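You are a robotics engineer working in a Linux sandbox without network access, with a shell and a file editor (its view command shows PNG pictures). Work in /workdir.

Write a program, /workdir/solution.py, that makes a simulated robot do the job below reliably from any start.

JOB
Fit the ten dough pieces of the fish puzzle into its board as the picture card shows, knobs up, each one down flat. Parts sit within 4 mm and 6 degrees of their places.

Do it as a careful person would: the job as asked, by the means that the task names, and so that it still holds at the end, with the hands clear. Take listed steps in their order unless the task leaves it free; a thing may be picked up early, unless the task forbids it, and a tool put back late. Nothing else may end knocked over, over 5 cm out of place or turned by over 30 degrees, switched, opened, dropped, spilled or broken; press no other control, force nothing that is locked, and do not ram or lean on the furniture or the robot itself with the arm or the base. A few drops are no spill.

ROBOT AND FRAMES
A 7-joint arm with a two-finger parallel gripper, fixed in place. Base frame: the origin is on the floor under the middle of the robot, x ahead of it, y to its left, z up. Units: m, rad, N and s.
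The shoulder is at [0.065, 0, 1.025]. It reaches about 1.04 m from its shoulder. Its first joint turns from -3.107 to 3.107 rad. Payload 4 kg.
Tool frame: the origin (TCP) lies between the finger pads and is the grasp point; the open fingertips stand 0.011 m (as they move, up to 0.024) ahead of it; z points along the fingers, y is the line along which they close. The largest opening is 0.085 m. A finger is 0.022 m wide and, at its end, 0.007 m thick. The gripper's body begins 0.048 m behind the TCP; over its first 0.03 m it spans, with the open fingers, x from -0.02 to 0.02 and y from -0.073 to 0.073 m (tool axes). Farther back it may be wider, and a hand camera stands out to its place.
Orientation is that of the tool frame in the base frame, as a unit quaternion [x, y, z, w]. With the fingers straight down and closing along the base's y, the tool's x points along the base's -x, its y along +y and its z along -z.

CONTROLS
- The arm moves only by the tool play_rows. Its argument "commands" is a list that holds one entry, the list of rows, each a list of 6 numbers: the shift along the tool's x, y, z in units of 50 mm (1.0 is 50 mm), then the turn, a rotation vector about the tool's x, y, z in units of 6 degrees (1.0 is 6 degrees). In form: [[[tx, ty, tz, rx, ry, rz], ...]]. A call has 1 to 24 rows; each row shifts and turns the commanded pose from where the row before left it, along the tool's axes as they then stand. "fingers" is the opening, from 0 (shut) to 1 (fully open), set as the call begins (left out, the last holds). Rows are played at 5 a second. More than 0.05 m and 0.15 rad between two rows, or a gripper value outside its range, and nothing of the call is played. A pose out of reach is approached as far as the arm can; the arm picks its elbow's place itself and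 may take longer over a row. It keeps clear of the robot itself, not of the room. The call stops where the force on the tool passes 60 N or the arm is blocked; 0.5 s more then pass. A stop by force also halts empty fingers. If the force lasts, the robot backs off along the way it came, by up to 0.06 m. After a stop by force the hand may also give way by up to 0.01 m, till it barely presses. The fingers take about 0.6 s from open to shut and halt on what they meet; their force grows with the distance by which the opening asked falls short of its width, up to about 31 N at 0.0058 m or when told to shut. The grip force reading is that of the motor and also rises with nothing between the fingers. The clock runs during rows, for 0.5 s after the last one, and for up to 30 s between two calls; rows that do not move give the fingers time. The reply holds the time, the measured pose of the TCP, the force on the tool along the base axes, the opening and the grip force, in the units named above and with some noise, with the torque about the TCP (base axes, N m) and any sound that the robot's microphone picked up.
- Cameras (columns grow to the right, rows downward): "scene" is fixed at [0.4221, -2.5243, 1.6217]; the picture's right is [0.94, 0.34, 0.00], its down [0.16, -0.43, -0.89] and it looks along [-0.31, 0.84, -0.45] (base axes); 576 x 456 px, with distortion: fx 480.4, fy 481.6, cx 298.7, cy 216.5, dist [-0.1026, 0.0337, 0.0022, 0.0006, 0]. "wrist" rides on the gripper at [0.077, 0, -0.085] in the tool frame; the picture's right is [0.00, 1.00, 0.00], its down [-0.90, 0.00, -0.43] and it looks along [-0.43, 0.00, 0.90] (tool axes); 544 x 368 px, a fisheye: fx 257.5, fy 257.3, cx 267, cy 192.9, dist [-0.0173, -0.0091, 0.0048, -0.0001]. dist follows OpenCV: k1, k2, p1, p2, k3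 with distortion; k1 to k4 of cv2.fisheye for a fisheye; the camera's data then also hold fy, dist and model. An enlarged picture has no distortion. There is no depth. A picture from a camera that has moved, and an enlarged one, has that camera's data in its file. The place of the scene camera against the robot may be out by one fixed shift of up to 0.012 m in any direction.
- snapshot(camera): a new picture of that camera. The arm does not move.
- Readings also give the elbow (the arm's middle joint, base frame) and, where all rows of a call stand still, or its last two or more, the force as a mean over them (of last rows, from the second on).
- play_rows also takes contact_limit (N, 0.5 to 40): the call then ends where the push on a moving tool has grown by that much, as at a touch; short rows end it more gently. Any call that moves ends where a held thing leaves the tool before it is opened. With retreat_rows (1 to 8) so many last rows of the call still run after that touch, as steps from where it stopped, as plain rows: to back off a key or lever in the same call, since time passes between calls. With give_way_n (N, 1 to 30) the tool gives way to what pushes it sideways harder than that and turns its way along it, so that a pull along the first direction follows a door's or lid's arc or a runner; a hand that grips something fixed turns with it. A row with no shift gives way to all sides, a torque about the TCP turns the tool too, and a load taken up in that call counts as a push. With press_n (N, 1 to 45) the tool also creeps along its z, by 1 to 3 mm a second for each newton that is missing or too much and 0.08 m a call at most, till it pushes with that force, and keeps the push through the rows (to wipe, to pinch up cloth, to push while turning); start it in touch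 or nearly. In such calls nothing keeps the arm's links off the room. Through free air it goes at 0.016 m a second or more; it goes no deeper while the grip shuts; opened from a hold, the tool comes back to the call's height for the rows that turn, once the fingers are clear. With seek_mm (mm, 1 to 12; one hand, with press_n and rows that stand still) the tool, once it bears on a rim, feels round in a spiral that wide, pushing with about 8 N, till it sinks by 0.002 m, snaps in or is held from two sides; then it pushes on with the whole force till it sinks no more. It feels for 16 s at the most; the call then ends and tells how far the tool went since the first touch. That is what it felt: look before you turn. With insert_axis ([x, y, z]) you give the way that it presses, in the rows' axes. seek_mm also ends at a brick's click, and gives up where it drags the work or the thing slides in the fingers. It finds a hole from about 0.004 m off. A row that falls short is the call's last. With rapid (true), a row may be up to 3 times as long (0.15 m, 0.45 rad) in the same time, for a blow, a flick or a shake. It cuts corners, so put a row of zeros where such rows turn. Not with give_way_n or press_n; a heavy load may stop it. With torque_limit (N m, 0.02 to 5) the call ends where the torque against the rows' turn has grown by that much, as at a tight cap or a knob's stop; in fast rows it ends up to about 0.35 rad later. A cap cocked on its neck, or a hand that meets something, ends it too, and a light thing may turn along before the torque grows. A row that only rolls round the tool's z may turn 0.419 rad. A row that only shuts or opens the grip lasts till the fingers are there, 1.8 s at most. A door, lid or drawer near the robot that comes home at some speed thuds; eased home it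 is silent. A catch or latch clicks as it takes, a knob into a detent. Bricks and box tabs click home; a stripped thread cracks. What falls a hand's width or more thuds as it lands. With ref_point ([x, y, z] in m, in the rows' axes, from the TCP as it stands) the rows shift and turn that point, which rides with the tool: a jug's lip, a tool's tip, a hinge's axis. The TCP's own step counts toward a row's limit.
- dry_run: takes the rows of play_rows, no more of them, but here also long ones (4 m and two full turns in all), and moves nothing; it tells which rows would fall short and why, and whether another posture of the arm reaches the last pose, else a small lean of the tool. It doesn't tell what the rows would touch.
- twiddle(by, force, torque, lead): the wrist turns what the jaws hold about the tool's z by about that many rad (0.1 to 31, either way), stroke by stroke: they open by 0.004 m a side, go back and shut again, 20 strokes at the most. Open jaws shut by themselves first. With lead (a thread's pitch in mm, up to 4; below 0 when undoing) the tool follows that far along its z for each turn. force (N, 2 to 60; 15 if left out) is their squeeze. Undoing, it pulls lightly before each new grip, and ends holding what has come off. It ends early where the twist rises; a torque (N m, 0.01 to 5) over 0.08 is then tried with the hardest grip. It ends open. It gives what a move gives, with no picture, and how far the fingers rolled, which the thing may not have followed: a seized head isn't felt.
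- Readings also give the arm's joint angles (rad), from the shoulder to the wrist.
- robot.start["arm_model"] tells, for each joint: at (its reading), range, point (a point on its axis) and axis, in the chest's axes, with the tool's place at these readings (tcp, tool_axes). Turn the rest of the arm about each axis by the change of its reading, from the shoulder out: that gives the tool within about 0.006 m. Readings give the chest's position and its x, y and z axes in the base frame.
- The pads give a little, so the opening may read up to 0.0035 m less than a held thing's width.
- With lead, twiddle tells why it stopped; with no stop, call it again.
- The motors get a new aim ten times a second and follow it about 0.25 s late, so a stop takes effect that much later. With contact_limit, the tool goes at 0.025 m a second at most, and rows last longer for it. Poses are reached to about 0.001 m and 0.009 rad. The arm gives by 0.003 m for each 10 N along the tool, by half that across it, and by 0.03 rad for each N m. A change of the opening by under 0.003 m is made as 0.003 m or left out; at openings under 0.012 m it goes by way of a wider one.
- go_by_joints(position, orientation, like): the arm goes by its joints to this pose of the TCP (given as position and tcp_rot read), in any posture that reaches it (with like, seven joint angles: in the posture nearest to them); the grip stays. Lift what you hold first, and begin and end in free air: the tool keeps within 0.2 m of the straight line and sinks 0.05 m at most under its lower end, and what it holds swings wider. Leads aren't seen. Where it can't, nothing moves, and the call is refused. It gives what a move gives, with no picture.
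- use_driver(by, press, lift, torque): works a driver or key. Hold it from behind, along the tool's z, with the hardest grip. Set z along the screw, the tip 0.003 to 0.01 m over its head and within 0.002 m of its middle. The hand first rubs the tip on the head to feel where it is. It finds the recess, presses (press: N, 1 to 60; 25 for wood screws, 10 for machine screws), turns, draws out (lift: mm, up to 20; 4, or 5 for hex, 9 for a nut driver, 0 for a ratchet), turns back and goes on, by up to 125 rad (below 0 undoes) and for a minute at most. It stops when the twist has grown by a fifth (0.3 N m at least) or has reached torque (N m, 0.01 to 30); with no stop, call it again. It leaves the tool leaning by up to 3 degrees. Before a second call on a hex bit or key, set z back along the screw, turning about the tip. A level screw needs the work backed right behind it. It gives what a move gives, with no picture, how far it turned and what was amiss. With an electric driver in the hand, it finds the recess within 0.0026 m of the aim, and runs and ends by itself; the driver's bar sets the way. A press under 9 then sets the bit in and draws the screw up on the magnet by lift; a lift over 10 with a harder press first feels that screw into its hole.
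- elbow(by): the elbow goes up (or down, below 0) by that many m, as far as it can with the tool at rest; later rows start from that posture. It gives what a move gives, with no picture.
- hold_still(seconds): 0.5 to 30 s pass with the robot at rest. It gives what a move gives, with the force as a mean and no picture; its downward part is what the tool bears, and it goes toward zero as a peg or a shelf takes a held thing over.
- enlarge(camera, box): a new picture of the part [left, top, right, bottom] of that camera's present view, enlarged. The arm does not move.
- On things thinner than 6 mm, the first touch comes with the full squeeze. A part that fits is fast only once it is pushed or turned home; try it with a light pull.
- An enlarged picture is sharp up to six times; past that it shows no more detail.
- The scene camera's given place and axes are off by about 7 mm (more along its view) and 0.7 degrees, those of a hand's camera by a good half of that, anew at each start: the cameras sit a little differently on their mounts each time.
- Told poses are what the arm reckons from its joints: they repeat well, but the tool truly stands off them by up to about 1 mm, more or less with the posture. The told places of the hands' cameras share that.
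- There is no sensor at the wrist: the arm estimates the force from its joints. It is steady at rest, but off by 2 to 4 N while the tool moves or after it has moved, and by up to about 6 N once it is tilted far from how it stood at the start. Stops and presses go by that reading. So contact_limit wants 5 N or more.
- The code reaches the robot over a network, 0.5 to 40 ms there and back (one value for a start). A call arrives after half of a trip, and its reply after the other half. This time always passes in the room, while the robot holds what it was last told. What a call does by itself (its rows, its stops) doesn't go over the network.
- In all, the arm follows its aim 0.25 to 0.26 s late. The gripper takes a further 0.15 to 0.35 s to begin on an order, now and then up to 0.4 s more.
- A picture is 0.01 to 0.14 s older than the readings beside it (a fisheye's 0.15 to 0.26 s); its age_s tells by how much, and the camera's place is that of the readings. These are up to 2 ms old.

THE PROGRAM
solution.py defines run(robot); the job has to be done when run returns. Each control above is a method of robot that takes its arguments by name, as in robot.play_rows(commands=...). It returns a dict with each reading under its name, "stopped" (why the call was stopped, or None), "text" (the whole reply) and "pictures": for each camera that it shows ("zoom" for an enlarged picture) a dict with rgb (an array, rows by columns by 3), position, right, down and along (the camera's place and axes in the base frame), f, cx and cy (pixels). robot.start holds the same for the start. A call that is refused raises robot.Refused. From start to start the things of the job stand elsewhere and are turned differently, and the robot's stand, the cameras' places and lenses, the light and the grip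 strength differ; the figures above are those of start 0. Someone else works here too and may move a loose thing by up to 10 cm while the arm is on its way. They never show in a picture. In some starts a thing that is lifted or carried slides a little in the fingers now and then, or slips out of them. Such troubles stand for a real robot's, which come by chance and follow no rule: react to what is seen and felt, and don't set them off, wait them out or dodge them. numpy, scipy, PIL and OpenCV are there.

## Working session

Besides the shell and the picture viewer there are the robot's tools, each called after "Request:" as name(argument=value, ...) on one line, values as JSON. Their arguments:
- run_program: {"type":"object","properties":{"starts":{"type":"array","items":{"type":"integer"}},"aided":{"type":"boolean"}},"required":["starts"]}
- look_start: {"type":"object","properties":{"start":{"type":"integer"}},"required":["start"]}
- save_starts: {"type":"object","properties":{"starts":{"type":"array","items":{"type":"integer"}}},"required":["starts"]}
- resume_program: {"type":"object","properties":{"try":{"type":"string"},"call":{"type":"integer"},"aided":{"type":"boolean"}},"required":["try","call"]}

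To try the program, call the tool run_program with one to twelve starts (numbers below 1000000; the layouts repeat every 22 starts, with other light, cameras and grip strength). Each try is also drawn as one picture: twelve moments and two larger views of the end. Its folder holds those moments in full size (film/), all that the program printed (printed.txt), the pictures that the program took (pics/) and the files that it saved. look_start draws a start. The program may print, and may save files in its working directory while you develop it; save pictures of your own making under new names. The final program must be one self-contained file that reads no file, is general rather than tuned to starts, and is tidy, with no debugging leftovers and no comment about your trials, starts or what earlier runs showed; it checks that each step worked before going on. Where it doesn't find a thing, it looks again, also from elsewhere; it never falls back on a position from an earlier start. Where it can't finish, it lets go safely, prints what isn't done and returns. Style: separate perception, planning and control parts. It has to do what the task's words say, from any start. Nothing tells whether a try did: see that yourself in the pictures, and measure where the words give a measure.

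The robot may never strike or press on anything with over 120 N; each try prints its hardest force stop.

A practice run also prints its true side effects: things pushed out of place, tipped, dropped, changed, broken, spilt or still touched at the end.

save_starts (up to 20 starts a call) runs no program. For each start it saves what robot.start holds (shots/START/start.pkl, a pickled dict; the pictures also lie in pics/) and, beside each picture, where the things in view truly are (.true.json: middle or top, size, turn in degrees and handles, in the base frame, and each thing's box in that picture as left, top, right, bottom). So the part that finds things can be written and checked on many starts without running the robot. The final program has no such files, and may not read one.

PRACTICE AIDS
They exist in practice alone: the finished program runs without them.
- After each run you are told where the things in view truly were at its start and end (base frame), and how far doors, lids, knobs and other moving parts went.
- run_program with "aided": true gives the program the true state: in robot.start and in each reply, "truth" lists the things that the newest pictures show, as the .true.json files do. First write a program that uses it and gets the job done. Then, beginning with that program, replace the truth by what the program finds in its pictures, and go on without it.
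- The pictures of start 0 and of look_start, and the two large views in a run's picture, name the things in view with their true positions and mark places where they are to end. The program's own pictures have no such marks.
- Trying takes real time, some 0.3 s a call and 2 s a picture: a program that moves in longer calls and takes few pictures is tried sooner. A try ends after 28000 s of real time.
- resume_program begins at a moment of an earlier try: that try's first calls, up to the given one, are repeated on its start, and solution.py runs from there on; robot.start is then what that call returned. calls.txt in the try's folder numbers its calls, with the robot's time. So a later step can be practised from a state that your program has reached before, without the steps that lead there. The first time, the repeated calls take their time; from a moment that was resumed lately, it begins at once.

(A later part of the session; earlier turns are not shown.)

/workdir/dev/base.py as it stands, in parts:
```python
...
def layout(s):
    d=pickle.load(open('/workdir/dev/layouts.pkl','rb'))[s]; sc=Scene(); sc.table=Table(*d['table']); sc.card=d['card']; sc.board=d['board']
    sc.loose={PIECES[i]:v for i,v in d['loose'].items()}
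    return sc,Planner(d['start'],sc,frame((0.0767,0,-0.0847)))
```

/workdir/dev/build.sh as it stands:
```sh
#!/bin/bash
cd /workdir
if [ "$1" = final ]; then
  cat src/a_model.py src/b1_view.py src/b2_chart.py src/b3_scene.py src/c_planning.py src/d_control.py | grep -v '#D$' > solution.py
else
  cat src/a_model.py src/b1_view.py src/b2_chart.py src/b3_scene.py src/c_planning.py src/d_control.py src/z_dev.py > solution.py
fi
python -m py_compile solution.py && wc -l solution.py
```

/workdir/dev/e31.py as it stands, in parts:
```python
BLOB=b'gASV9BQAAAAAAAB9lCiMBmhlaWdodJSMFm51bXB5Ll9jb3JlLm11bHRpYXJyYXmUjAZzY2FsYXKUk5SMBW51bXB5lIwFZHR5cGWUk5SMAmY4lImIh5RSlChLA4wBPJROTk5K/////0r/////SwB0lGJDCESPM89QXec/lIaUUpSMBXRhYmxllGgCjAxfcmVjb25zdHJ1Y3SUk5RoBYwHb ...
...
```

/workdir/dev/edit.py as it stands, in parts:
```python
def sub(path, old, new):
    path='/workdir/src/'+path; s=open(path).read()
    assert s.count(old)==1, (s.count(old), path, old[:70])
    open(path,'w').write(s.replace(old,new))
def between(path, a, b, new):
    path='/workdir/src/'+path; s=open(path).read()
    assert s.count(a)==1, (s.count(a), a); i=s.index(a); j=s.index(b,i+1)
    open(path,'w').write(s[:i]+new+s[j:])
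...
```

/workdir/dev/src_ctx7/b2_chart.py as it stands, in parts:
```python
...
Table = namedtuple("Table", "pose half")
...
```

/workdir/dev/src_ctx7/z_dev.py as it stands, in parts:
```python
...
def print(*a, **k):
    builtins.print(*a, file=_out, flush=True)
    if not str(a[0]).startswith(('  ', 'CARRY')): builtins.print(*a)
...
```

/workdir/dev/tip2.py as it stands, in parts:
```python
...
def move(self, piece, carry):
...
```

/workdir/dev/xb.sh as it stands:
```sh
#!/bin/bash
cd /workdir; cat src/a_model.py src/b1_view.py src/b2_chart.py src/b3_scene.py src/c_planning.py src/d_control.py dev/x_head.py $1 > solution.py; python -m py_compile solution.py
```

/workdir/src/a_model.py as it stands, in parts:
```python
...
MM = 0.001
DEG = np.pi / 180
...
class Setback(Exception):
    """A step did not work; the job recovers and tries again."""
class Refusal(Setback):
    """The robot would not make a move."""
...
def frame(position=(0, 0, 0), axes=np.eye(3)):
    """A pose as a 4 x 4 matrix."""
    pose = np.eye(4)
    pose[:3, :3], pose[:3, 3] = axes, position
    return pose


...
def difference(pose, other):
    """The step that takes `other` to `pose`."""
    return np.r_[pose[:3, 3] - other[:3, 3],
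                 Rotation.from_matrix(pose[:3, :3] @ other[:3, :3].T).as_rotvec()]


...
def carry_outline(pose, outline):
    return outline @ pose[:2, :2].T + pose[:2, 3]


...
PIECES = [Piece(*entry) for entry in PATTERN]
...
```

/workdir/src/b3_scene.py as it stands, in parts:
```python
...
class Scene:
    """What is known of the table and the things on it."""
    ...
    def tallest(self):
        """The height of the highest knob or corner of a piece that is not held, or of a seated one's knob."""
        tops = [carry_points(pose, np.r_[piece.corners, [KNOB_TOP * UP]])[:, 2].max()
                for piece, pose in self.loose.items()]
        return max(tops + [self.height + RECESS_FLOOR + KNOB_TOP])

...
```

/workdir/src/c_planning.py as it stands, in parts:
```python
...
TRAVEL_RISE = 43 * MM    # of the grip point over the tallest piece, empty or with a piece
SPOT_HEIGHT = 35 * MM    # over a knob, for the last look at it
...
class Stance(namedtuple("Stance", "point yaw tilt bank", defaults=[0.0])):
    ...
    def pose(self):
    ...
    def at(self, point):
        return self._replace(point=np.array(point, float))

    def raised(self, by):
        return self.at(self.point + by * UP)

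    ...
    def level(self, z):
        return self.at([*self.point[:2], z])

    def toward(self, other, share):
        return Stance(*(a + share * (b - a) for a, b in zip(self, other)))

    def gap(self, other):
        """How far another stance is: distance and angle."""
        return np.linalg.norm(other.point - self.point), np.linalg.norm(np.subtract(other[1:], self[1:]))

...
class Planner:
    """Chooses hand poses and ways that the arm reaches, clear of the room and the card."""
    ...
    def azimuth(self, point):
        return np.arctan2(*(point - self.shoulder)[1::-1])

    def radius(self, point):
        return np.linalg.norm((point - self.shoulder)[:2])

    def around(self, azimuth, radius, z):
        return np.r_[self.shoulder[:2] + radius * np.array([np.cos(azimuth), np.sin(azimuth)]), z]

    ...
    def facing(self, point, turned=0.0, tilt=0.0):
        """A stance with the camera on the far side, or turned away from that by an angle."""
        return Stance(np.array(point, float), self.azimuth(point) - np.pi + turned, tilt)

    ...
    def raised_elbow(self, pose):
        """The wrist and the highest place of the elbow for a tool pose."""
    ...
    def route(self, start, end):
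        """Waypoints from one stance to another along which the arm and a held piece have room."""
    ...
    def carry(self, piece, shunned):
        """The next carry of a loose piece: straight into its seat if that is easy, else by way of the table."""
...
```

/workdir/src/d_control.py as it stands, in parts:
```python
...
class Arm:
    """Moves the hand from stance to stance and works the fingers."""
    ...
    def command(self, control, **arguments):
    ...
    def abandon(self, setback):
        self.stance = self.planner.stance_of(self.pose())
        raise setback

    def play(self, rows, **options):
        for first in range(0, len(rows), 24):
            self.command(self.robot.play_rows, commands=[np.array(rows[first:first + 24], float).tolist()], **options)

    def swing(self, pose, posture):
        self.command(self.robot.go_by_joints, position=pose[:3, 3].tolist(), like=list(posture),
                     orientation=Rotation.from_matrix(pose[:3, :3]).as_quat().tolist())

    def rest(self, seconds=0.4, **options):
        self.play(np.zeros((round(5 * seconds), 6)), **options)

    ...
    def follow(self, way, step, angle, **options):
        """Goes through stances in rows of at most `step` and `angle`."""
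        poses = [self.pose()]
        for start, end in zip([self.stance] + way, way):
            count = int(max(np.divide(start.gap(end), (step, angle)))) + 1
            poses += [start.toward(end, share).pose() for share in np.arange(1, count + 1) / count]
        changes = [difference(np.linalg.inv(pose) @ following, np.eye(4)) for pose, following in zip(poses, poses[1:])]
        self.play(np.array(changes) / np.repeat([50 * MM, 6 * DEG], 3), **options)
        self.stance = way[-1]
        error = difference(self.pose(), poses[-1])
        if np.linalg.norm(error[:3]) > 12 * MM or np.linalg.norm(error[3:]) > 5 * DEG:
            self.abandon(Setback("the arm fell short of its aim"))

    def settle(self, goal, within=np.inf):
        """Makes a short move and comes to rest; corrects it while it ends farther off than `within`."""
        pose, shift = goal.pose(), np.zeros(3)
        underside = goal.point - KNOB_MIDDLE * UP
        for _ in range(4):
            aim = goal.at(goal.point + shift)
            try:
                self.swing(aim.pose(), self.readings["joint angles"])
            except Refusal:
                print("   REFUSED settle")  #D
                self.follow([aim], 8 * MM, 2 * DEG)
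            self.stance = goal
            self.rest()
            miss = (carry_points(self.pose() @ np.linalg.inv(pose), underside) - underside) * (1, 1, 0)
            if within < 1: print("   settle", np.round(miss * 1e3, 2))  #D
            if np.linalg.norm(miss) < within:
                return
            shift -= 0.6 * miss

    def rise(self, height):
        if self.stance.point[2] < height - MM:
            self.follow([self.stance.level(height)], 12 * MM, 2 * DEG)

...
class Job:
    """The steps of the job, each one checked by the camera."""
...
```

Request:
resume_program(try="051_start23", call=199, aided=true)

```text
start 23: the program ran to its end; ended at 218 s after 2 calls; force stops 0; side effects: none; picture: runs/059_start23/film.png
truly, at the start (base frame, m): puzzle board middle [0.439, 0.487, 0.738], turned -40.0 degrees; puzzle piece middle [0.577, 0.261, 0.747], turned 6.0 degrees; puzzle piece middle [0.248, 0.331, 0.747], turned 46.0 degrees; puzzle piece middle [0.665, 0.349, 0.747], turned 70.0 degrees; puzzle piece middle [0.43, 0.788, 0.747], turned 71.0 degrees; puzzle piece middle [0.353, 0.295, 0.747], turned 100.0 degrees; puzzle piece middle [0.184, 0.41, 0.747], turned -125.0 degrees; puzzle piece middle [0.467, 0.114, 0.747], turned -101.0 degrees; puzzle piece middle [0.155, 0.551, 0.747], turned -84.0 degrees; puzzle piece middle [0.614, 0.137, 0.747], turned -8.0 degrees; puzzle piece middle [0.105, 0.485, 0.747], turned -139.0 degrees
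truly, at the end (base frame, m): puzzle board middle [0.439, 0.487, 0.738], turned -40.0 degrees; puzzle piece middle [0.368, 0.548, 0.755], turned -40.0 degrees; puzzle piece middle [0.248, 0.331, 0.747], turned 46.0 degrees; puzzle piece middle [0.389, 0.495, 0.755], turned -41.0 degrees; puzzle piece middle [0.43, 0.788, 0.747], turned 71.0 degrees; puzzle piece middle [0.353, 0.295, 0.747], turned 100.0 degrees; puzzle piece middle [0.184, 0.41, 0.747], turned -125.0 degrees; puzzle piece middle [0.467, 0.114, 0.747], turned -101.0 degrees; puzzle piece middle [0.494, 0.404, 0.755], turned -42.0 degrees; puzzle piece middle [0.614, 0.137, 0.747], turned -8.0 degrees; puzzle piece middle [0.105, 0.485, 0.747], turned -139.0 degrees
['t: 216.9', 'position: [0.1607, 0.4809, 0.8364]', 'tcp_rot: [0.968, 0.169, 0.183, -0.032]', 'joint angles: [1.995, 0.679, 0.623, 1.855, -0.061, 0.553, -1.121]', 'elbow: [-0.0441, 0.246, 1.35]', "out of reach, approached as far as the arm can: row 1 (row 1: the arm would meet the robot's body; short by 0.027 m and 0.017 rad)", "joints allow a turn about the tool's z of: [0.0, 0.0]"]
down every row is in reach
['t: 217.6', 'position: [0.1604, 0.481, 0.8157]', 'tcp_rot: [0.968, 0.169, 0.183, -0.032]', 'joint angles: [1.983, 0.719, 0.602, 1.868, -0.077, 0.503, -1.124]', 'elbow: [-0.0458, 0.259, 1.3391]', "joints allow a turn about the tool's z of: [0.175, -5.236]"]
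```

```bash
cd /workdir; cat > /tmp/a.py <<'E'
exec(open('dev/base.py').read())
for s in range(22):
    sc,P=layout(s)
    az=[P.azimuth(v[:3,3])/DEG for v in sc.loose.values()]; r=[P.radius(v[:3,3]) for v in sc.loose.values()]
    c=np.array([[a,b] for a in (-1,1) for b in (-1,1)])*sc.table.half
    ca=[round(P.azimuth(np.r_[p,0])/DEG) for p in carry_outline(sc.table.pose,c)]
    print(s, 'az %.0f..%.0f'%(min(az),max(az)), 'r %.2f..%.2f'%(min(r),max(r)), 'table', round(P.azimuth(sc.table.pose[:3,3])/DEG), ca, np.round(P.shoulder,3))
E
python /tmp/a.py; grep -l "fell short" runs/0[2-5]*/out.txt | tr '\n' ' '; grep -c "fell short" runs/051*/out.txt
```

```text
0 az 9..88 r 0.42..0.78 table 51 [102, 71, -3, 26] [0.07 0.   1.02]
1 az 14..86 r 0.38..0.87 table 50 [102, 71, -4, 25] [ 0.07 -0.    1.02]
2 az 5..80 r 0.42..0.90 table 42 [92, 65, -6, 21] [ 0.06 -0.    1.02]
3 az 13..84 r 0.38..0.77 table 51 [103, 71, -4, 25] [ 0.07 -0.    1.02]
4 az 2..69 r 0.39..0.74 table 42 [95, 66, -9, 21] [ 0.07 -0.    1.02]
5 az 11..93 r 0.36..0.70 table 51 [106, 72, -8, 24] [ 0.06 -0.    1.02]
6 az 4..71 r 0.33..0.74 table 46 [99, 68, -7, 23] [ 0.06 -0.    1.02]
7 az 8..70 r 0.40..0.76 table 43 [96, 66, -10, 21] [ 0.07 -0.    1.02]
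8 az 4..73 r 0.39..0.79 table 41 [96, 66, -11, 20] [0.07 0.   1.02]
9 az 10..87 r 0.36..0.76 table 50 [107, 72, -10, 24] [ 0.07 -0.    1.02]
10 az 11..73 r 0.39..0.85 table 42 [92, 65, -6, 22] [ 0.06 -0.    1.02]
11 az 9..78 r 0.49..0.83 table 42 [87, 65, -3, 22] [ 0.06 -0.01  1.02]
12 az 7..73 r 0.47..0.85 table 38 [83, 62, -5, 20] [ 0.06 -0.01  1.02]
13 az 13..66 r 0.50..0.84 table 42 [88, 65, -2, 22] [ 0.06 -0.01  1.02]
14 az 16..91 r 0.37..0.72 table 52 [107, 73, -9, 25] [ 0.06 -0.01  1.02]
15 az 9..80 r 0.47..0.76 table 46 [95, 68, -4, 24] [ 0.06 -0.    1.02]
16 az -3..84 r 0.29..0.73 table 41 [99, 66, -15, 19] [ 0.07 -0.    1.02]
17 az 12..87 r 0.37..0.79 table 51 [102, 71, -3, 26] [ 0.06 -0.    1.02]
18 az 3..77 r 0.38..0.75 table 41 [93, 65, -9, 20] [ 0.06 -0.01  1.02]
19 az 4..71 r 0.39..0.74 table 41 [97, 67, -12, 20] [ 0.07 -0.    1.02]
20 az 7..71 r 0.45..0.86 table 38 [88, 63, -9, 20] [ 0.06 -0.    1.02]
21 az 1..81 r 0.33..0.62 table 42 [101, 67, -16, 19] [ 0.07 -0.    1.02]
runs/034_start3/out.txt runs/050_start14/out.txt runs/051_start23/out.txt runs/051_start22/out.txt:0
runs/051_start23/out.txt:13
runs/051_start24/out.txt:0
runs/051_start25/out.txt:0
runs/051_start26/out.txt:0
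runs/051_start27/out.txt:0
runs/051_start28/out.txt:0
runs/051_start29/out.txt:0
runs/051_start30/out.txt:0
runs/051_start31/out.txt:0
runs/051_start32/out.txt:0
```

View /workdir/runs/059_start23/film.png

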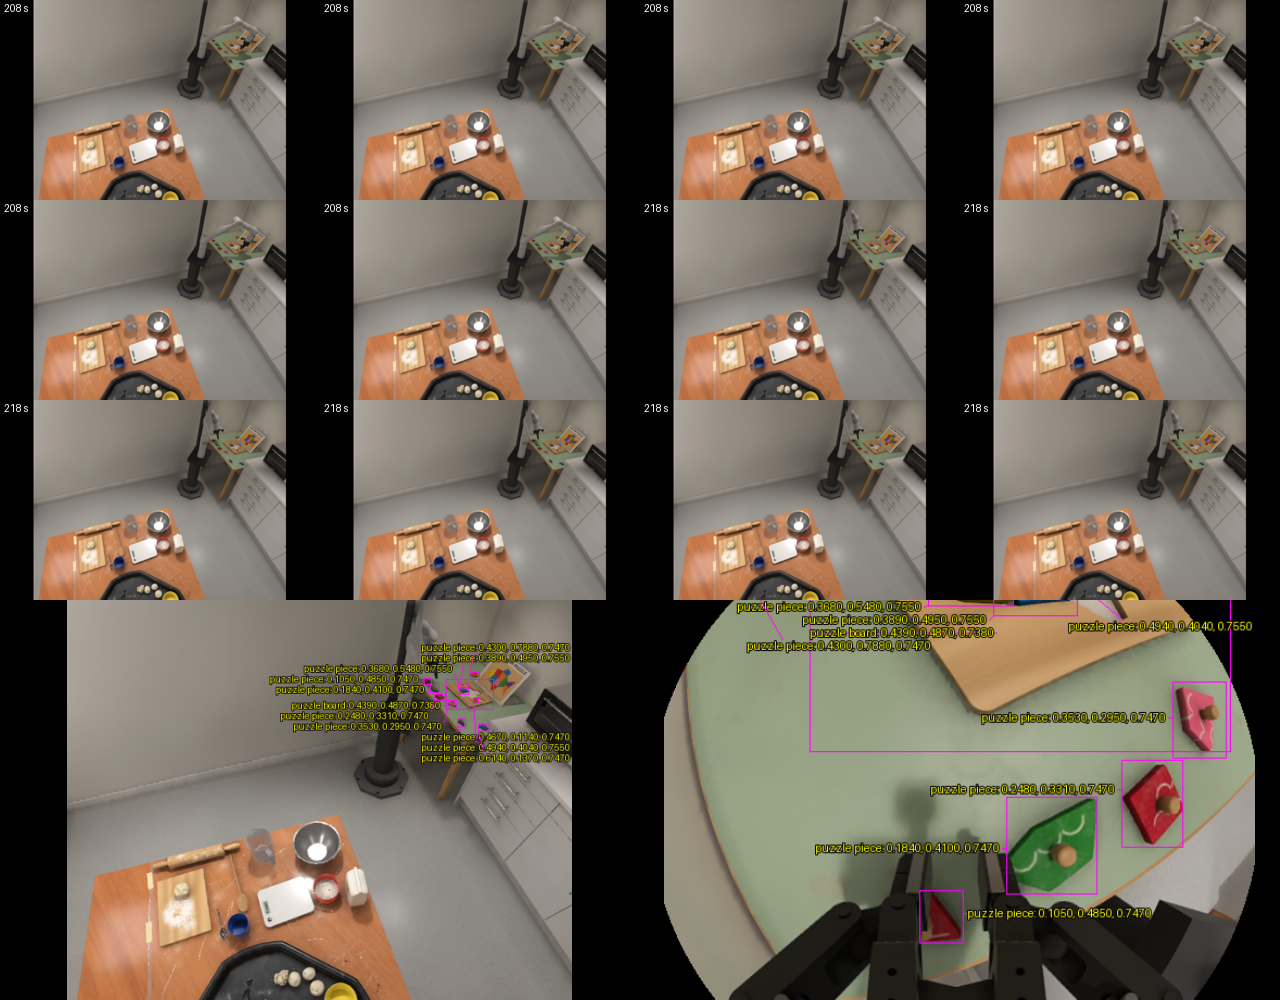

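```bash
cd /workdir; cat > dev/e33.py <<'E'

def run(robot):
    import builtins
    job=Job(robot); arm,P=job.arm,job.planner
    for r,z in ((0.33,0.85),(0.45,0.85),(0.6,0.85),(0.45,1.05)):
        s0=P.facing(P.around(70*DEG,r,max(z,0.95)),0,10*DEG)
        arm.swing(s0.pose(),(70*DEG,0.5,0,1.3,0,1.4,0)); arm.stance=s0
        arm.follow([s0.level(z)],35*MM,7*DEG); robot.elbow(by=0.2); arm.rest()
        poses=[arm.pose()]+[P.facing(P.around(a*DEG,r,z),0,10*DEG).pose() for a in range(73,142,3)]
        ch=[difference(np.linalg.inv(p)@q,np.eye(4)) for p,q in zip(poses,poses[1:])]
        t=robot.dry_run(commands=[(np.array(ch)/np.repeat([50*MM,6*DEG],3)).tolist()])['text']
        builtins.print(r,z,arm.readings['joint angles'],t[:260])
E
bash dev/xb.sh dev/e33.py; grep -n "class Setback" -A8 src/a_model.py
```

```text
65:class Setback(Exception):
66-    """A step did not work; the job recovers and tries again."""
67-
68-
69-class Refusal(Setback):
70-    """The robot would not make a move."""
71-
72-
73-def wrap(angle):
```

Request:
run_program(starts=[23,5], aided=true)

```text
start 23: the program ran to its end; ended at 24 s after 20 calls; force stops 0; side effects: none; picture: runs/060_start23/film.png
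truly, at the start (base frame, m): puzzle board middle [0.439, 0.487, 0.738], turned -40.0 degrees; puzzle piece middle [0.577, 0.261, 0.747], turned 6.0 degrees; puzzle piece middle [0.248, 0.331, 0.747], turned 46.0 degrees; puzzle piece middle [0.665, 0.349, 0.747], turned 70.0 degrees; puzzle piece middle [0.43, 0.788, 0.747], turned 71.0 degrees; puzzle piece middle [0.353, 0.295, 0.747], turned 100.0 degrees; puzzle piece middle [0.184, 0.41, 0.747], turned -125.0 degrees; puzzle piece middle [0.467, 0.114, 0.747], turned -101.0 degrees; puzzle piece middle [0.155, 0.551, 0.747], turned -84.0 degrees; puzzle piece middle [0.614, 0.137, 0.747], turned -8.0 degrees; puzzle piece middle [0.105, 0.485, 0.747], turned -139.0 degrees
truly, at the end (base frame, m): puzzle board middle [0.439, 0.487, 0.738], turned -40.0 degrees; puzzle piece middle [0.577, 0.261, 0.747], turned 6.0 degrees; puzzle piece middle [0.248, 0.331, 0.747], turned 46.0 degrees; puzzle piece middle [0.665, 0.349, 0.747], turned 70.0 degrees; puzzle piece middle [0.43, 0.788, 0.747], turned 71.0 degrees; puzzle piece middle [0.353, 0.295, 0.747], turned 100.0 degrees; puzzle piece middle [0.184, 0.41, 0.747], turned -125.0 degrees; puzzle piece middle [0.467, 0.114, 0.747], turned -101.0 degrees; puzzle piece middle [0.155, 0.551, 0.747], turned -84.0 degrees; puzzle piece middle [0.614, 0.137, 0.747], turned -8.0 degrees; puzzle piece middle [0.105, 0.485, 0.747], turned -139.0 degrees
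0.33 0.85 [0.843, 0.279, -0.426, 2.3, 0.288, 0.426, -0.278] would fall short: row 15, 16, 17, 18, 19, 20, 21, 22, 23 (row 15: the arm would meet the robot's body; short by 0.016 m and 0.052 rad; another posture of the arm reaches the last pose)
0.45 0.85 [1.087, 0.463, -0.162, 1.946, 0.138, 0.569, -0.115] every row is in reach
0.6 0.85 [1.068, 0.749, -0.255, 1.398, 0.237, 0.848, -0.161] every row is in reach
0.45 1.05 [1.037, 0.222, -0.215, 1.564, 0.058, 1.187, -0.037] every row is in reach

start 5: the program ran to its end; ended at 25 s after 20 calls; force stops 0; side effects: none; picture: runs/060_start5/film.png
truly, at the start (base frame, m): puzzle board middle [0.409, 0.431, 0.738], turned -39.0 degrees; puzzle piece middle [0.687, 0.291, 0.747], turned 32.0 degrees; puzzle piece middle [0.256, 0.311, 0.747], turned -154.0 degrees; puzzle piece middle [0.618, 0.132, 0.747], turned 147.0 degrees; puzzle piece middle [0.221, 0.674, 0.747], turned 41.0 degrees; puzzle piece middle [0.466, 0.073, 0.747], turned -111.0 degrees; puzzle piece middle [0.233, 0.548, 0.747], turned -53.0 degrees; puzzle piece middle [0.522, 0.187, 0.747], turned -25.0 degrees; puzzle piece middle [0.164, 0.42, 0.747], turned -148.0 degrees; puzzle piece middle [0.34, 0.227, 0.747], turned -60.0 degrees; puzzle piece middle [0.035, 0.512, 0.747], turned -44.0 degrees
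truly, at the end (base frame, m): puzzle board middle [0.409, 0.431, 0.738], turned -39.0 degrees; puzzle piece middle [0.687, 0.291, 0.747], turned 32.0 degrees; puzzle piece middle [0.256, 0.311, 0.747], turned -154.0 degrees; puzzle piece middle [0.618, 0.132, 0.747], turned 147.0 degrees; puzzle piece middle [0.221, 0.674, 0.747], turned 41.0 degrees; puzzle piece middle [0.466, 0.073, 0.747], turned -111.0 degrees; puzzle piece middle [0.233, 0.548, 0.747], turned -53.0 degrees; puzzle piece middle [0.522, 0.187, 0.747], turned -25.0 degrees; puzzle piece middle [0.164, 0.42, 0.747], turned -148.0 degrees; puzzle piece middle [0.34, 0.227, 0.747], turned -60.0 degrees; puzzle piece middle [0.035, 0.512, 0.747], turned -44.0 degrees
0.33 0.85 [0.84, 0.276, -0.429, 2.306, 0.288, 0.424, -0.278] would fall short: row 15, 16, 17, 18, 19, 20, 21, 22, 23 (row 15: the arm would meet the robot's body; short by 0.017 m and 0.052 rad; another posture of the arm reaches the last pose)
0.45 0.85 [1.089, 0.456, -0.157, 1.957, 0.131, 0.562, -0.11] every row is in reach
0.6 0.85 [1.065, 0.745, -0.258, 1.403, 0.237, 0.848, -0.166] every row is in reach
0.45 1.05 [1.045, 0.216, -0.201, 1.569, 0.049, 1.185, -0.031] every row is in reach
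```

```bash
cd /workdir; cp -r src dev/src_ctx8; cat > /tmp/ed.py <<'E'
exec(open('dev/edit.py').read())
sub(A,'''class Refusal(Setback):
    """The robot would not make a move."""
''','''class Refusal(Setback):
    """The robot would not make a move."""


class Shortfall(Setback):
    """The arm stopped short of its aim."""
''')
between(D,'''        poses = [self.pose()]
        for start, end in zip([self.stance] + way, way):''','''    def settle(self, goal''','''        poses = []
        for start, end in zip([self.stance] + way, way):
            count = int(max(np.divide(start.gap(end), (step, angle)))) + 1
            poses += [start.toward(end, share).pose() for share in np.arange(1, count + 1) / count]
        for first in range(0, len(poses), MOST_ROWS):
            leg = [self.pose()] + poses[first:first + MOST_ROWS]
            changes = [difference(np.linalg.inv(pose) @ following, np.eye(4)) for pose, following in zip(leg, leg[1:])]
            self.play(changes / ROW_UNITS, **options)
            error = difference(self.pose(), leg[-1])
            if np.linalg.norm(error[:3]) > 12 * MM or np.linalg.norm(error[3:]) > 5 * DEG:
                self.abandon(Shortfall("the arm fell short of its aim"))
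        self.stance = way[-1]

''')
E
cat dev/edit.py
```

```text
def sub(path, old, new):
    path='/workdir/src/'+path; s=open(path).read()
    assert s.count(old)==1, (s.count(old), path, old[:70])
    open(path,'w').write(s.replace(old,new))
def between(path, a, b, new):
    path='/workdir/src/'+path; s=open(path).read()
    assert s.count(a)==1, (s.count(a), a); i=s.index(a); j=s.index(b,i+1)
    open(path,'w').write(s[:i]+new+s[j:])
A,B1,B2,B3,C,D='a_model.py','b1_view.py','b2_chart.py','b3_scene.py','c_planning.py','d_control.py'
```

```bash
cd /workdir; cat >> /tmp/ed.py <<'E'
sub(D,'''FULL_OPENING = 85 * MM
''','''MOST_ROWS = 24
ROW_UNITS = np.repeat([50 * MM, 6 * DEG], 3)
FULL_OPENING = 85 * MM
''')
between(D,'''    def play(self, rows, **options):''','''    def swing(self''','''    def play(self, rows, **options):
        self.command(self.robot.play_rows, commands=[rows.tolist()], **options)

''')
between(D,'''    def unfold(self):''','''

class Job:''','''    def lift_elbow(self):
        self.command(self.robot.elbow, by=0.2)

    def folded(self):
        joints = self.readings["joint angles"]
        return joints[5] < 0 or abs(joints[2]) > 1.8 or abs(joints[4]) > 2.4

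    def unfold(self):
        """Brings the arm back into its usual posture, high over the table."""
        print("   UNFOLD", self.readings["joint angles"])  #D
        home, posture = self.planner.home()
        with suppress(Setback):
            self.follow([self.stance.level(home.point[2]), self.stance.at(home.point)], 35 * MM, 7 * DEG)
        self.swing(home.pose(), posture)
        self.stance = home

    def cross(self, goal, height, laden):
        self.rise(height)
        above = goal.level(max(goal.point[2], height))
        way = self.planner.route(self.stance, above) + ([goal] if goal.point[2] < height else [])
        self.follow(way, *((20 * MM, 4.5 * DEG) if laden else (35 * MM, 7 * DEG)))
        sag = self.planner.raised_elbow(self.pose())[1][2] - self.readings["elbow"][2]
        print("   travel", len(way), np.round(difference(self.pose(), goal.pose()) * K, 1), "sag %.3f" % sag, self.readings["joint angles"])  #D
        if sag > 0.035:
            self.lift_elbow()
        self.settle(goal)

    def travel(self, goal, height, laden):
        """Goes to a stance, keeping at least at a height.  Where the arm falls short, it tries another posture."""
        if self.folded() and not laden:
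            self.unfold()
        remedies = [self.lift_elbow] if laden else [self.lift_elbow, self.unfold]
        while True:
            try:
                return self.cross(goal, height, laden)
            except Shortfall:
                print("   SHORT", self.readings["joint angles"], [line for line in self.readings["text"].split("\\n") if "short" in line])  #D
                if not remedies:
                    self.planner.missed.append(goal)
                    raise
                remedies.pop(0)()
''')
sub(C,'''        self.eye = camera_in_tool[:3, 3]
''','''        self.eye = camera_in_tool[:3, 3]
        self.missed = []     # stances that the arm did not get to
''')
sub(C,'''        return (np.maximum(excess, 0) ** 2).sum()
''','''        misses = sum(np.less(stance.gap(other), (0.07, 25 * DEG)).all() for other in self.missed)
        return (np.maximum(excess, 0) ** 2).sum() + 6 * misses
''')
E
python /tmp/ed.py; grep -n "self.play(\|arm.play(" src/*.py
cat /tmp/blob.py > dev/e31.py; cat >> dev/e31.py <<'E'

def run(robot):
    import builtins, base64
    global print
    print=builtins.print
    d,st=pickle.loads(base64.b64decode(BLOB))
    s=Scene(); s.height=d['height']; s.table=d['table'] and Table(*d['table']); s.card=d['card']; s.board=d['board']
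    for k in ('loose','seated','shapes','pinched'): setattr(s,k,{PIECES[j]:v for j,v in d[k].items()})
    P=Planner(st,s,frame((0.0767,0,-0.0847)))
    arm=Arm(robot,P)
    piece=[p for p in PIECES if p.name=='red belly fin'][0]
    c=P.carry(piece,[])
    try: arm.travel(c.start.raised(SPOT_HEIGHT),s.tallest()+TRAVEL_RISE,False)
    except Setback as e: builtins.print(e)
    arm.settle(c.start.raised(0.012)); print(arm.readings['joint angles'], difference(arm.pose(),c.start.raised(0.012).pose())*K)
    arm.unfold(); print(arm.readings['joint angles'])
    P.missed.append(c.start.raised(SPOT_HEIGHT)); c2=P.carry(piece,[]); print(c.start,c2.start,c2.cost)
    arm.travel(c2.start.raised(SPOT_HEIGHT),s.tallest()+TRAVEL_RISE,False)
E
bash dev/xb.sh dev/e31.py
```

```text
src/d_control.py:57:        self.play(np.zeros((round(5 * seconds), 6)), **options)
src/d_control.py:71:            self.play(changes / ROW_UNITS, **options)
```

Request:
resume_program(try="051_start23", call=202, aided=true)

```text
start 23: the program ran to its end; ended at 245 s after 15 calls; force stops 0; side effects: none; picture: runs/061_start23/film.png
truly, at the start (base frame, m): puzzle board middle [0.439, 0.487, 0.738], turned -40.0 degrees; puzzle piece middle [0.577, 0.261, 0.747], turned 6.0 degrees; puzzle piece middle [0.248, 0.331, 0.747], turned 46.0 degrees; puzzle piece middle [0.665, 0.349, 0.747], turned 70.0 degrees; puzzle piece middle [0.43, 0.788, 0.747], turned 71.0 degrees; puzzle piece middle [0.353, 0.295, 0.747], turned 100.0 degrees; puzzle piece middle [0.184, 0.41, 0.747], turned -125.0 degrees; puzzle piece middle [0.467, 0.114, 0.747], turned -101.0 degrees; puzzle piece middle [0.155, 0.551, 0.747], turned -84.0 degrees; puzzle piece middle [0.614,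 0.137, 0.747], turned -8.0 degrees; puzzle piece middle [0.105, 0.485, 0.747], turned -139.0 degrees
truly, at the end (base frame, m): puzzle board middle [0.439, 0.487, 0.738], turned -40.0 degrees; puzzle piece middle [0.368, 0.548, 0.755], turned -40.0 degrees; puzzle piece middle [0.248, 0.331, 0.747], turned 46.0 degrees; puzzle piece middle [0.389, 0.495, 0.755], turned -41.0 degrees; puzzle piece middle [0.43, 0.788, 0.747], turned 71.0 degrees; puzzle piece middle [0.353, 0.295, 0.747], turned 100.0 degrees; puzzle piece middle [0.184, 0.41, 0.747], turned -125.0 degrees; puzzle piece middle [0.467, 0.114, 0.747], turned -101.0 degrees; puzzle piece middle [0.494, 0.404, 0.755], turned -42.0 degrees; puzzle piece middle [0.614, 0.137, 0.747], turned -8.0 degrees; puzzle piece middle [0.105, 0.485, 0.747], turned -139.0 degrees
   SHORT [1.998, 0.681, 0.623, 1.854, -0.061, 0.555, -1.122] ["out of reach, approached as far as the arm can: row 1 (row 1: the arm would meet the robot's body; short by 0.029 m and 0.017 rad)"]
   SHORT [1.998, 0.681, 0.623, 1.854, -0.061, 0.555, -1.122] ["out of reach, approached as far as the arm can: row 1 (row 1: the arm would meet the robot's body; short by 0.029 m and 0.017 rad)"]
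   UNFOLD [1.998, 0.681, 0.623, 1.854, -0.061, 0.555, -1.122]
   travel 2 [-0.7  0.2 -0.4  0.1 -0.   0.2] sag -0.001 [1.827, 0.684, 0.122, 1.855, 0.607, 0.613, -1.888]
[1.841, 0.73, 0.147, 1.869, 0.627, 0.553, -1.923] [-0.104 -0.474  0.06   0.193  0.113  0.069]
   UNFOLD [1.841, 0.73, 0.147, 1.869, 0.627, 0.553, -1.923]
[0.81, 0.347, -0.084, 1.377, 0.028, 1.422, -0.014]
Stance(point=array([0.104, 0.482, 0.758]), yaw=-2.7925268031909267, tilt=0.4188790204786391, bank=0.0) Stance(point=array([0.104, 0.482, 0.758]), yaw=-3.839724354387525, tilt=0.13962634015954636, bank=0.0) 1.4145380902865954
   travel 2 [-0.1  0.2 -0.   0.  -0.2  0.2] sag 0.001 [1.67, 0.745, 0.197, 1.604, -0.024, 0.883, -2.199]
```

```bash
cd /workdir; cat > /tmp/ed.py <<'E'
exec(open('dev/edit.py').read())
between(D,'''    def lift_elbow(self):''','''

class Job:''','''    def folded(self):
        joints = self.readings["joint angles"]
        return joints[5] < 0 or abs(joints[2]) > 1.8 or abs(joints[4]) > 2.4

    def unfold(self):
        """Brings the arm back into its usual posture, high over the table."""
        print("   UNFOLD", self.readings["joint angles"])  #D
        home, posture = self.planner.home()
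        with suppress(Setback):
            self.follow(self.planner.route(self.stance, self.stance.at(home.point)), 35 * MM, 7 * DEG)
        self.swing(home.pose(), posture)
        self.stance = home

    def cross(self, goal, height, laden):
        above = goal.level(max(goal.point[2], height))
        way = self.planner.route(self.stance, above) + ([goal] if goal.point[2] < height else [])
        self.follow(way, *((20 * MM, 4.5 * DEG) if laden else (35 * MM, 7 * DEG)))
        sag = self.planner.raised_elbow(self.pose())[1][2] - self.readings["elbow"][2]
        print("   travel", len(way), np.round(difference(self.pose(), goal.pose()) * K, 1), "sag %.3f" % sag, self.readings["joint angles"])  #D
        if sag > 0.035:
            self.command(self.robot.elbow, by=float(sag))
        self.settle(goal)

    def travel(self, goal, height, laden):
        """Goes to a stance, keeping at least at a height.  An empty arm that falls short unfolds and tries again."""
        for afresh in [False] if laden else [self.folded(), True]:
            with suppress(Shortfall):
                self.rise(height)
            if afresh:
                self.unfold()
            with suppress(Shortfall):
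                return self.cross(goal, height, laden)
            print("   SHORT", self.readings["joint angles"], [line for line in self.readings["text"].split("\\n") if "short" in line])  #D
        self.planner.missed.append(goal)
        raise Setback("the arm does not get there")
''')
E
python /tmp/ed.py; bash dev/xb.sh dev/e31.py
```

```text
(no output)
```

Request:
resume_program(try="051_start23", call=202, aided=true)

```text
start 23: the program ran to its end; ended at 244 s after 13 calls; force stops 0; side effects: none; picture: runs/062_start23/film.png
truly, at the start (base frame, m): puzzle board middle [0.439, 0.487, 0.738], turned -40.0 degrees; puzzle piece middle [0.577, 0.261, 0.747], turned 6.0 degrees; puzzle piece middle [0.248, 0.331, 0.747], turned 46.0 degrees; puzzle piece middle [0.665, 0.349, 0.747], turned 70.0 degrees; puzzle piece middle [0.43, 0.788, 0.747], turned 71.0 degrees; puzzle piece middle [0.353, 0.295, 0.747], turned 100.0 degrees; puzzle piece middle [0.184, 0.41, 0.747], turned -125.0 degrees; puzzle piece middle [0.467, 0.114, 0.747], turned -101.0 degrees; puzzle piece middle [0.155, 0.551, 0.747], turned -84.0 degrees; puzzle piece middle [0.614, 0.137, 0.747], turned -8.0 degrees; puzzle piece middle [0.105, 0.485, 0.747], turned -139.0 degrees
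truly, at the end (base frame, m): puzzle board middle [0.439, 0.487, 0.738], turned -40.0 degrees; puzzle piece middle [0.368, 0.548, 0.755], turned -40.0 degrees; puzzle piece middle [0.248, 0.331, 0.747], turned 46.0 degrees; puzzle piece middle [0.389, 0.495, 0.755], turned -41.0 degrees; puzzle piece middle [0.43, 0.788, 0.747], turned 71.0 degrees; puzzle piece middle [0.353, 0.295, 0.747], turned 100.0 degrees; puzzle piece middle [0.184, 0.41, 0.747], turned -125.0 degrees; puzzle piece middle [0.467, 0.114, 0.747], turned -101.0 degrees; puzzle piece middle [0.494, 0.404, 0.755], turned -42.0 degrees; puzzle piece middle [0.614, 0.137, 0.747], turned -8.0 degrees; puzzle piece middle [0.105, 0.485, 0.747], turned -139.0 degrees
   SHORT [1.998, 0.681, 0.623, 1.854, -0.061, 0.555, -1.122] ["out of reach, approached as far as the arm can: row 1 (row 1: the arm would meet the robot's body; short by 0.029 m and 0.017 rad)"]
   UNFOLD [1.998, 0.681, 0.623, 1.854, -0.061, 0.555, -1.122]
   travel 2 [-1.7 -0.7 -0.  -0.3  0.2  0.1] sag -0.001 [1.82, 0.682, 0.113, 1.85, 0.599, 0.623, -1.876]
[1.843, 0.733, 0.147, 1.864, 0.625, 0.56, -1.922] [-0.004  0.126 -0.04  -0.123 -0.171  0.101]
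   UNFOLD [1.843, 0.733, 0.147, 1.864, 0.625, 0.56, -1.922]
[0.826, 0.344, -0.065, 1.377, 0.021, 1.422, -0.009]
Stance(point=array([0.104, 0.482, 0.758]), yaw=-2.7925268031909267, tilt=0.4188790204786391, bank=0.0) Stance(point=array([0.104, 0.482, 0.758]), yaw=-3.839724354387525, tilt=0.13962634015954636, bank=0.0) 1.4145380902865954
   travel 2 [ 0.5  0.1 -0.5 -0.  -0.  -0.1] sag 0.001 [1.677, 0.749, 0.213, 1.602, -0.04, 0.887, -2.189]
```

```bash
cd /workdir; cat > /tmp/ed.py <<'E'
exec(open('dev/edit.py').read())
sub(D,'''        for afresh in [False] if laden else [self.folded(), True]:
            with suppress(Shortfall):
                self.rise(height)
            if afresh:''','''        self.rise(height)
        for afresh in [False] if laden else [self.folded(), True]:
            if afresh:''')
E
python /tmp/ed.py; dev/build.sh; cat dev/brief.sh
```

```text
1996 solution.py
#!/bin/bash
# brief log of a run: carries, grips, setbacks
grep -v -E "^ +(pic|travel|board|neighbour|settle|cal |accept|held|loose|pinched|align|half down|floor)" runs/$1/out.txt | sed -e 's/the arm stopped: stopped in //; s/; the commanded pose is now the measured one//' | awk '{ if ($1=="pinch"||$1=="steady") printf " |%s", substr($0,3); else if ($1=="confirm") printf " |c %s %s", $(NF-1), $NF; else printf "\n%s", $0 }' | uniq -c | cut -c7-190 | head -${2:-60}
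```

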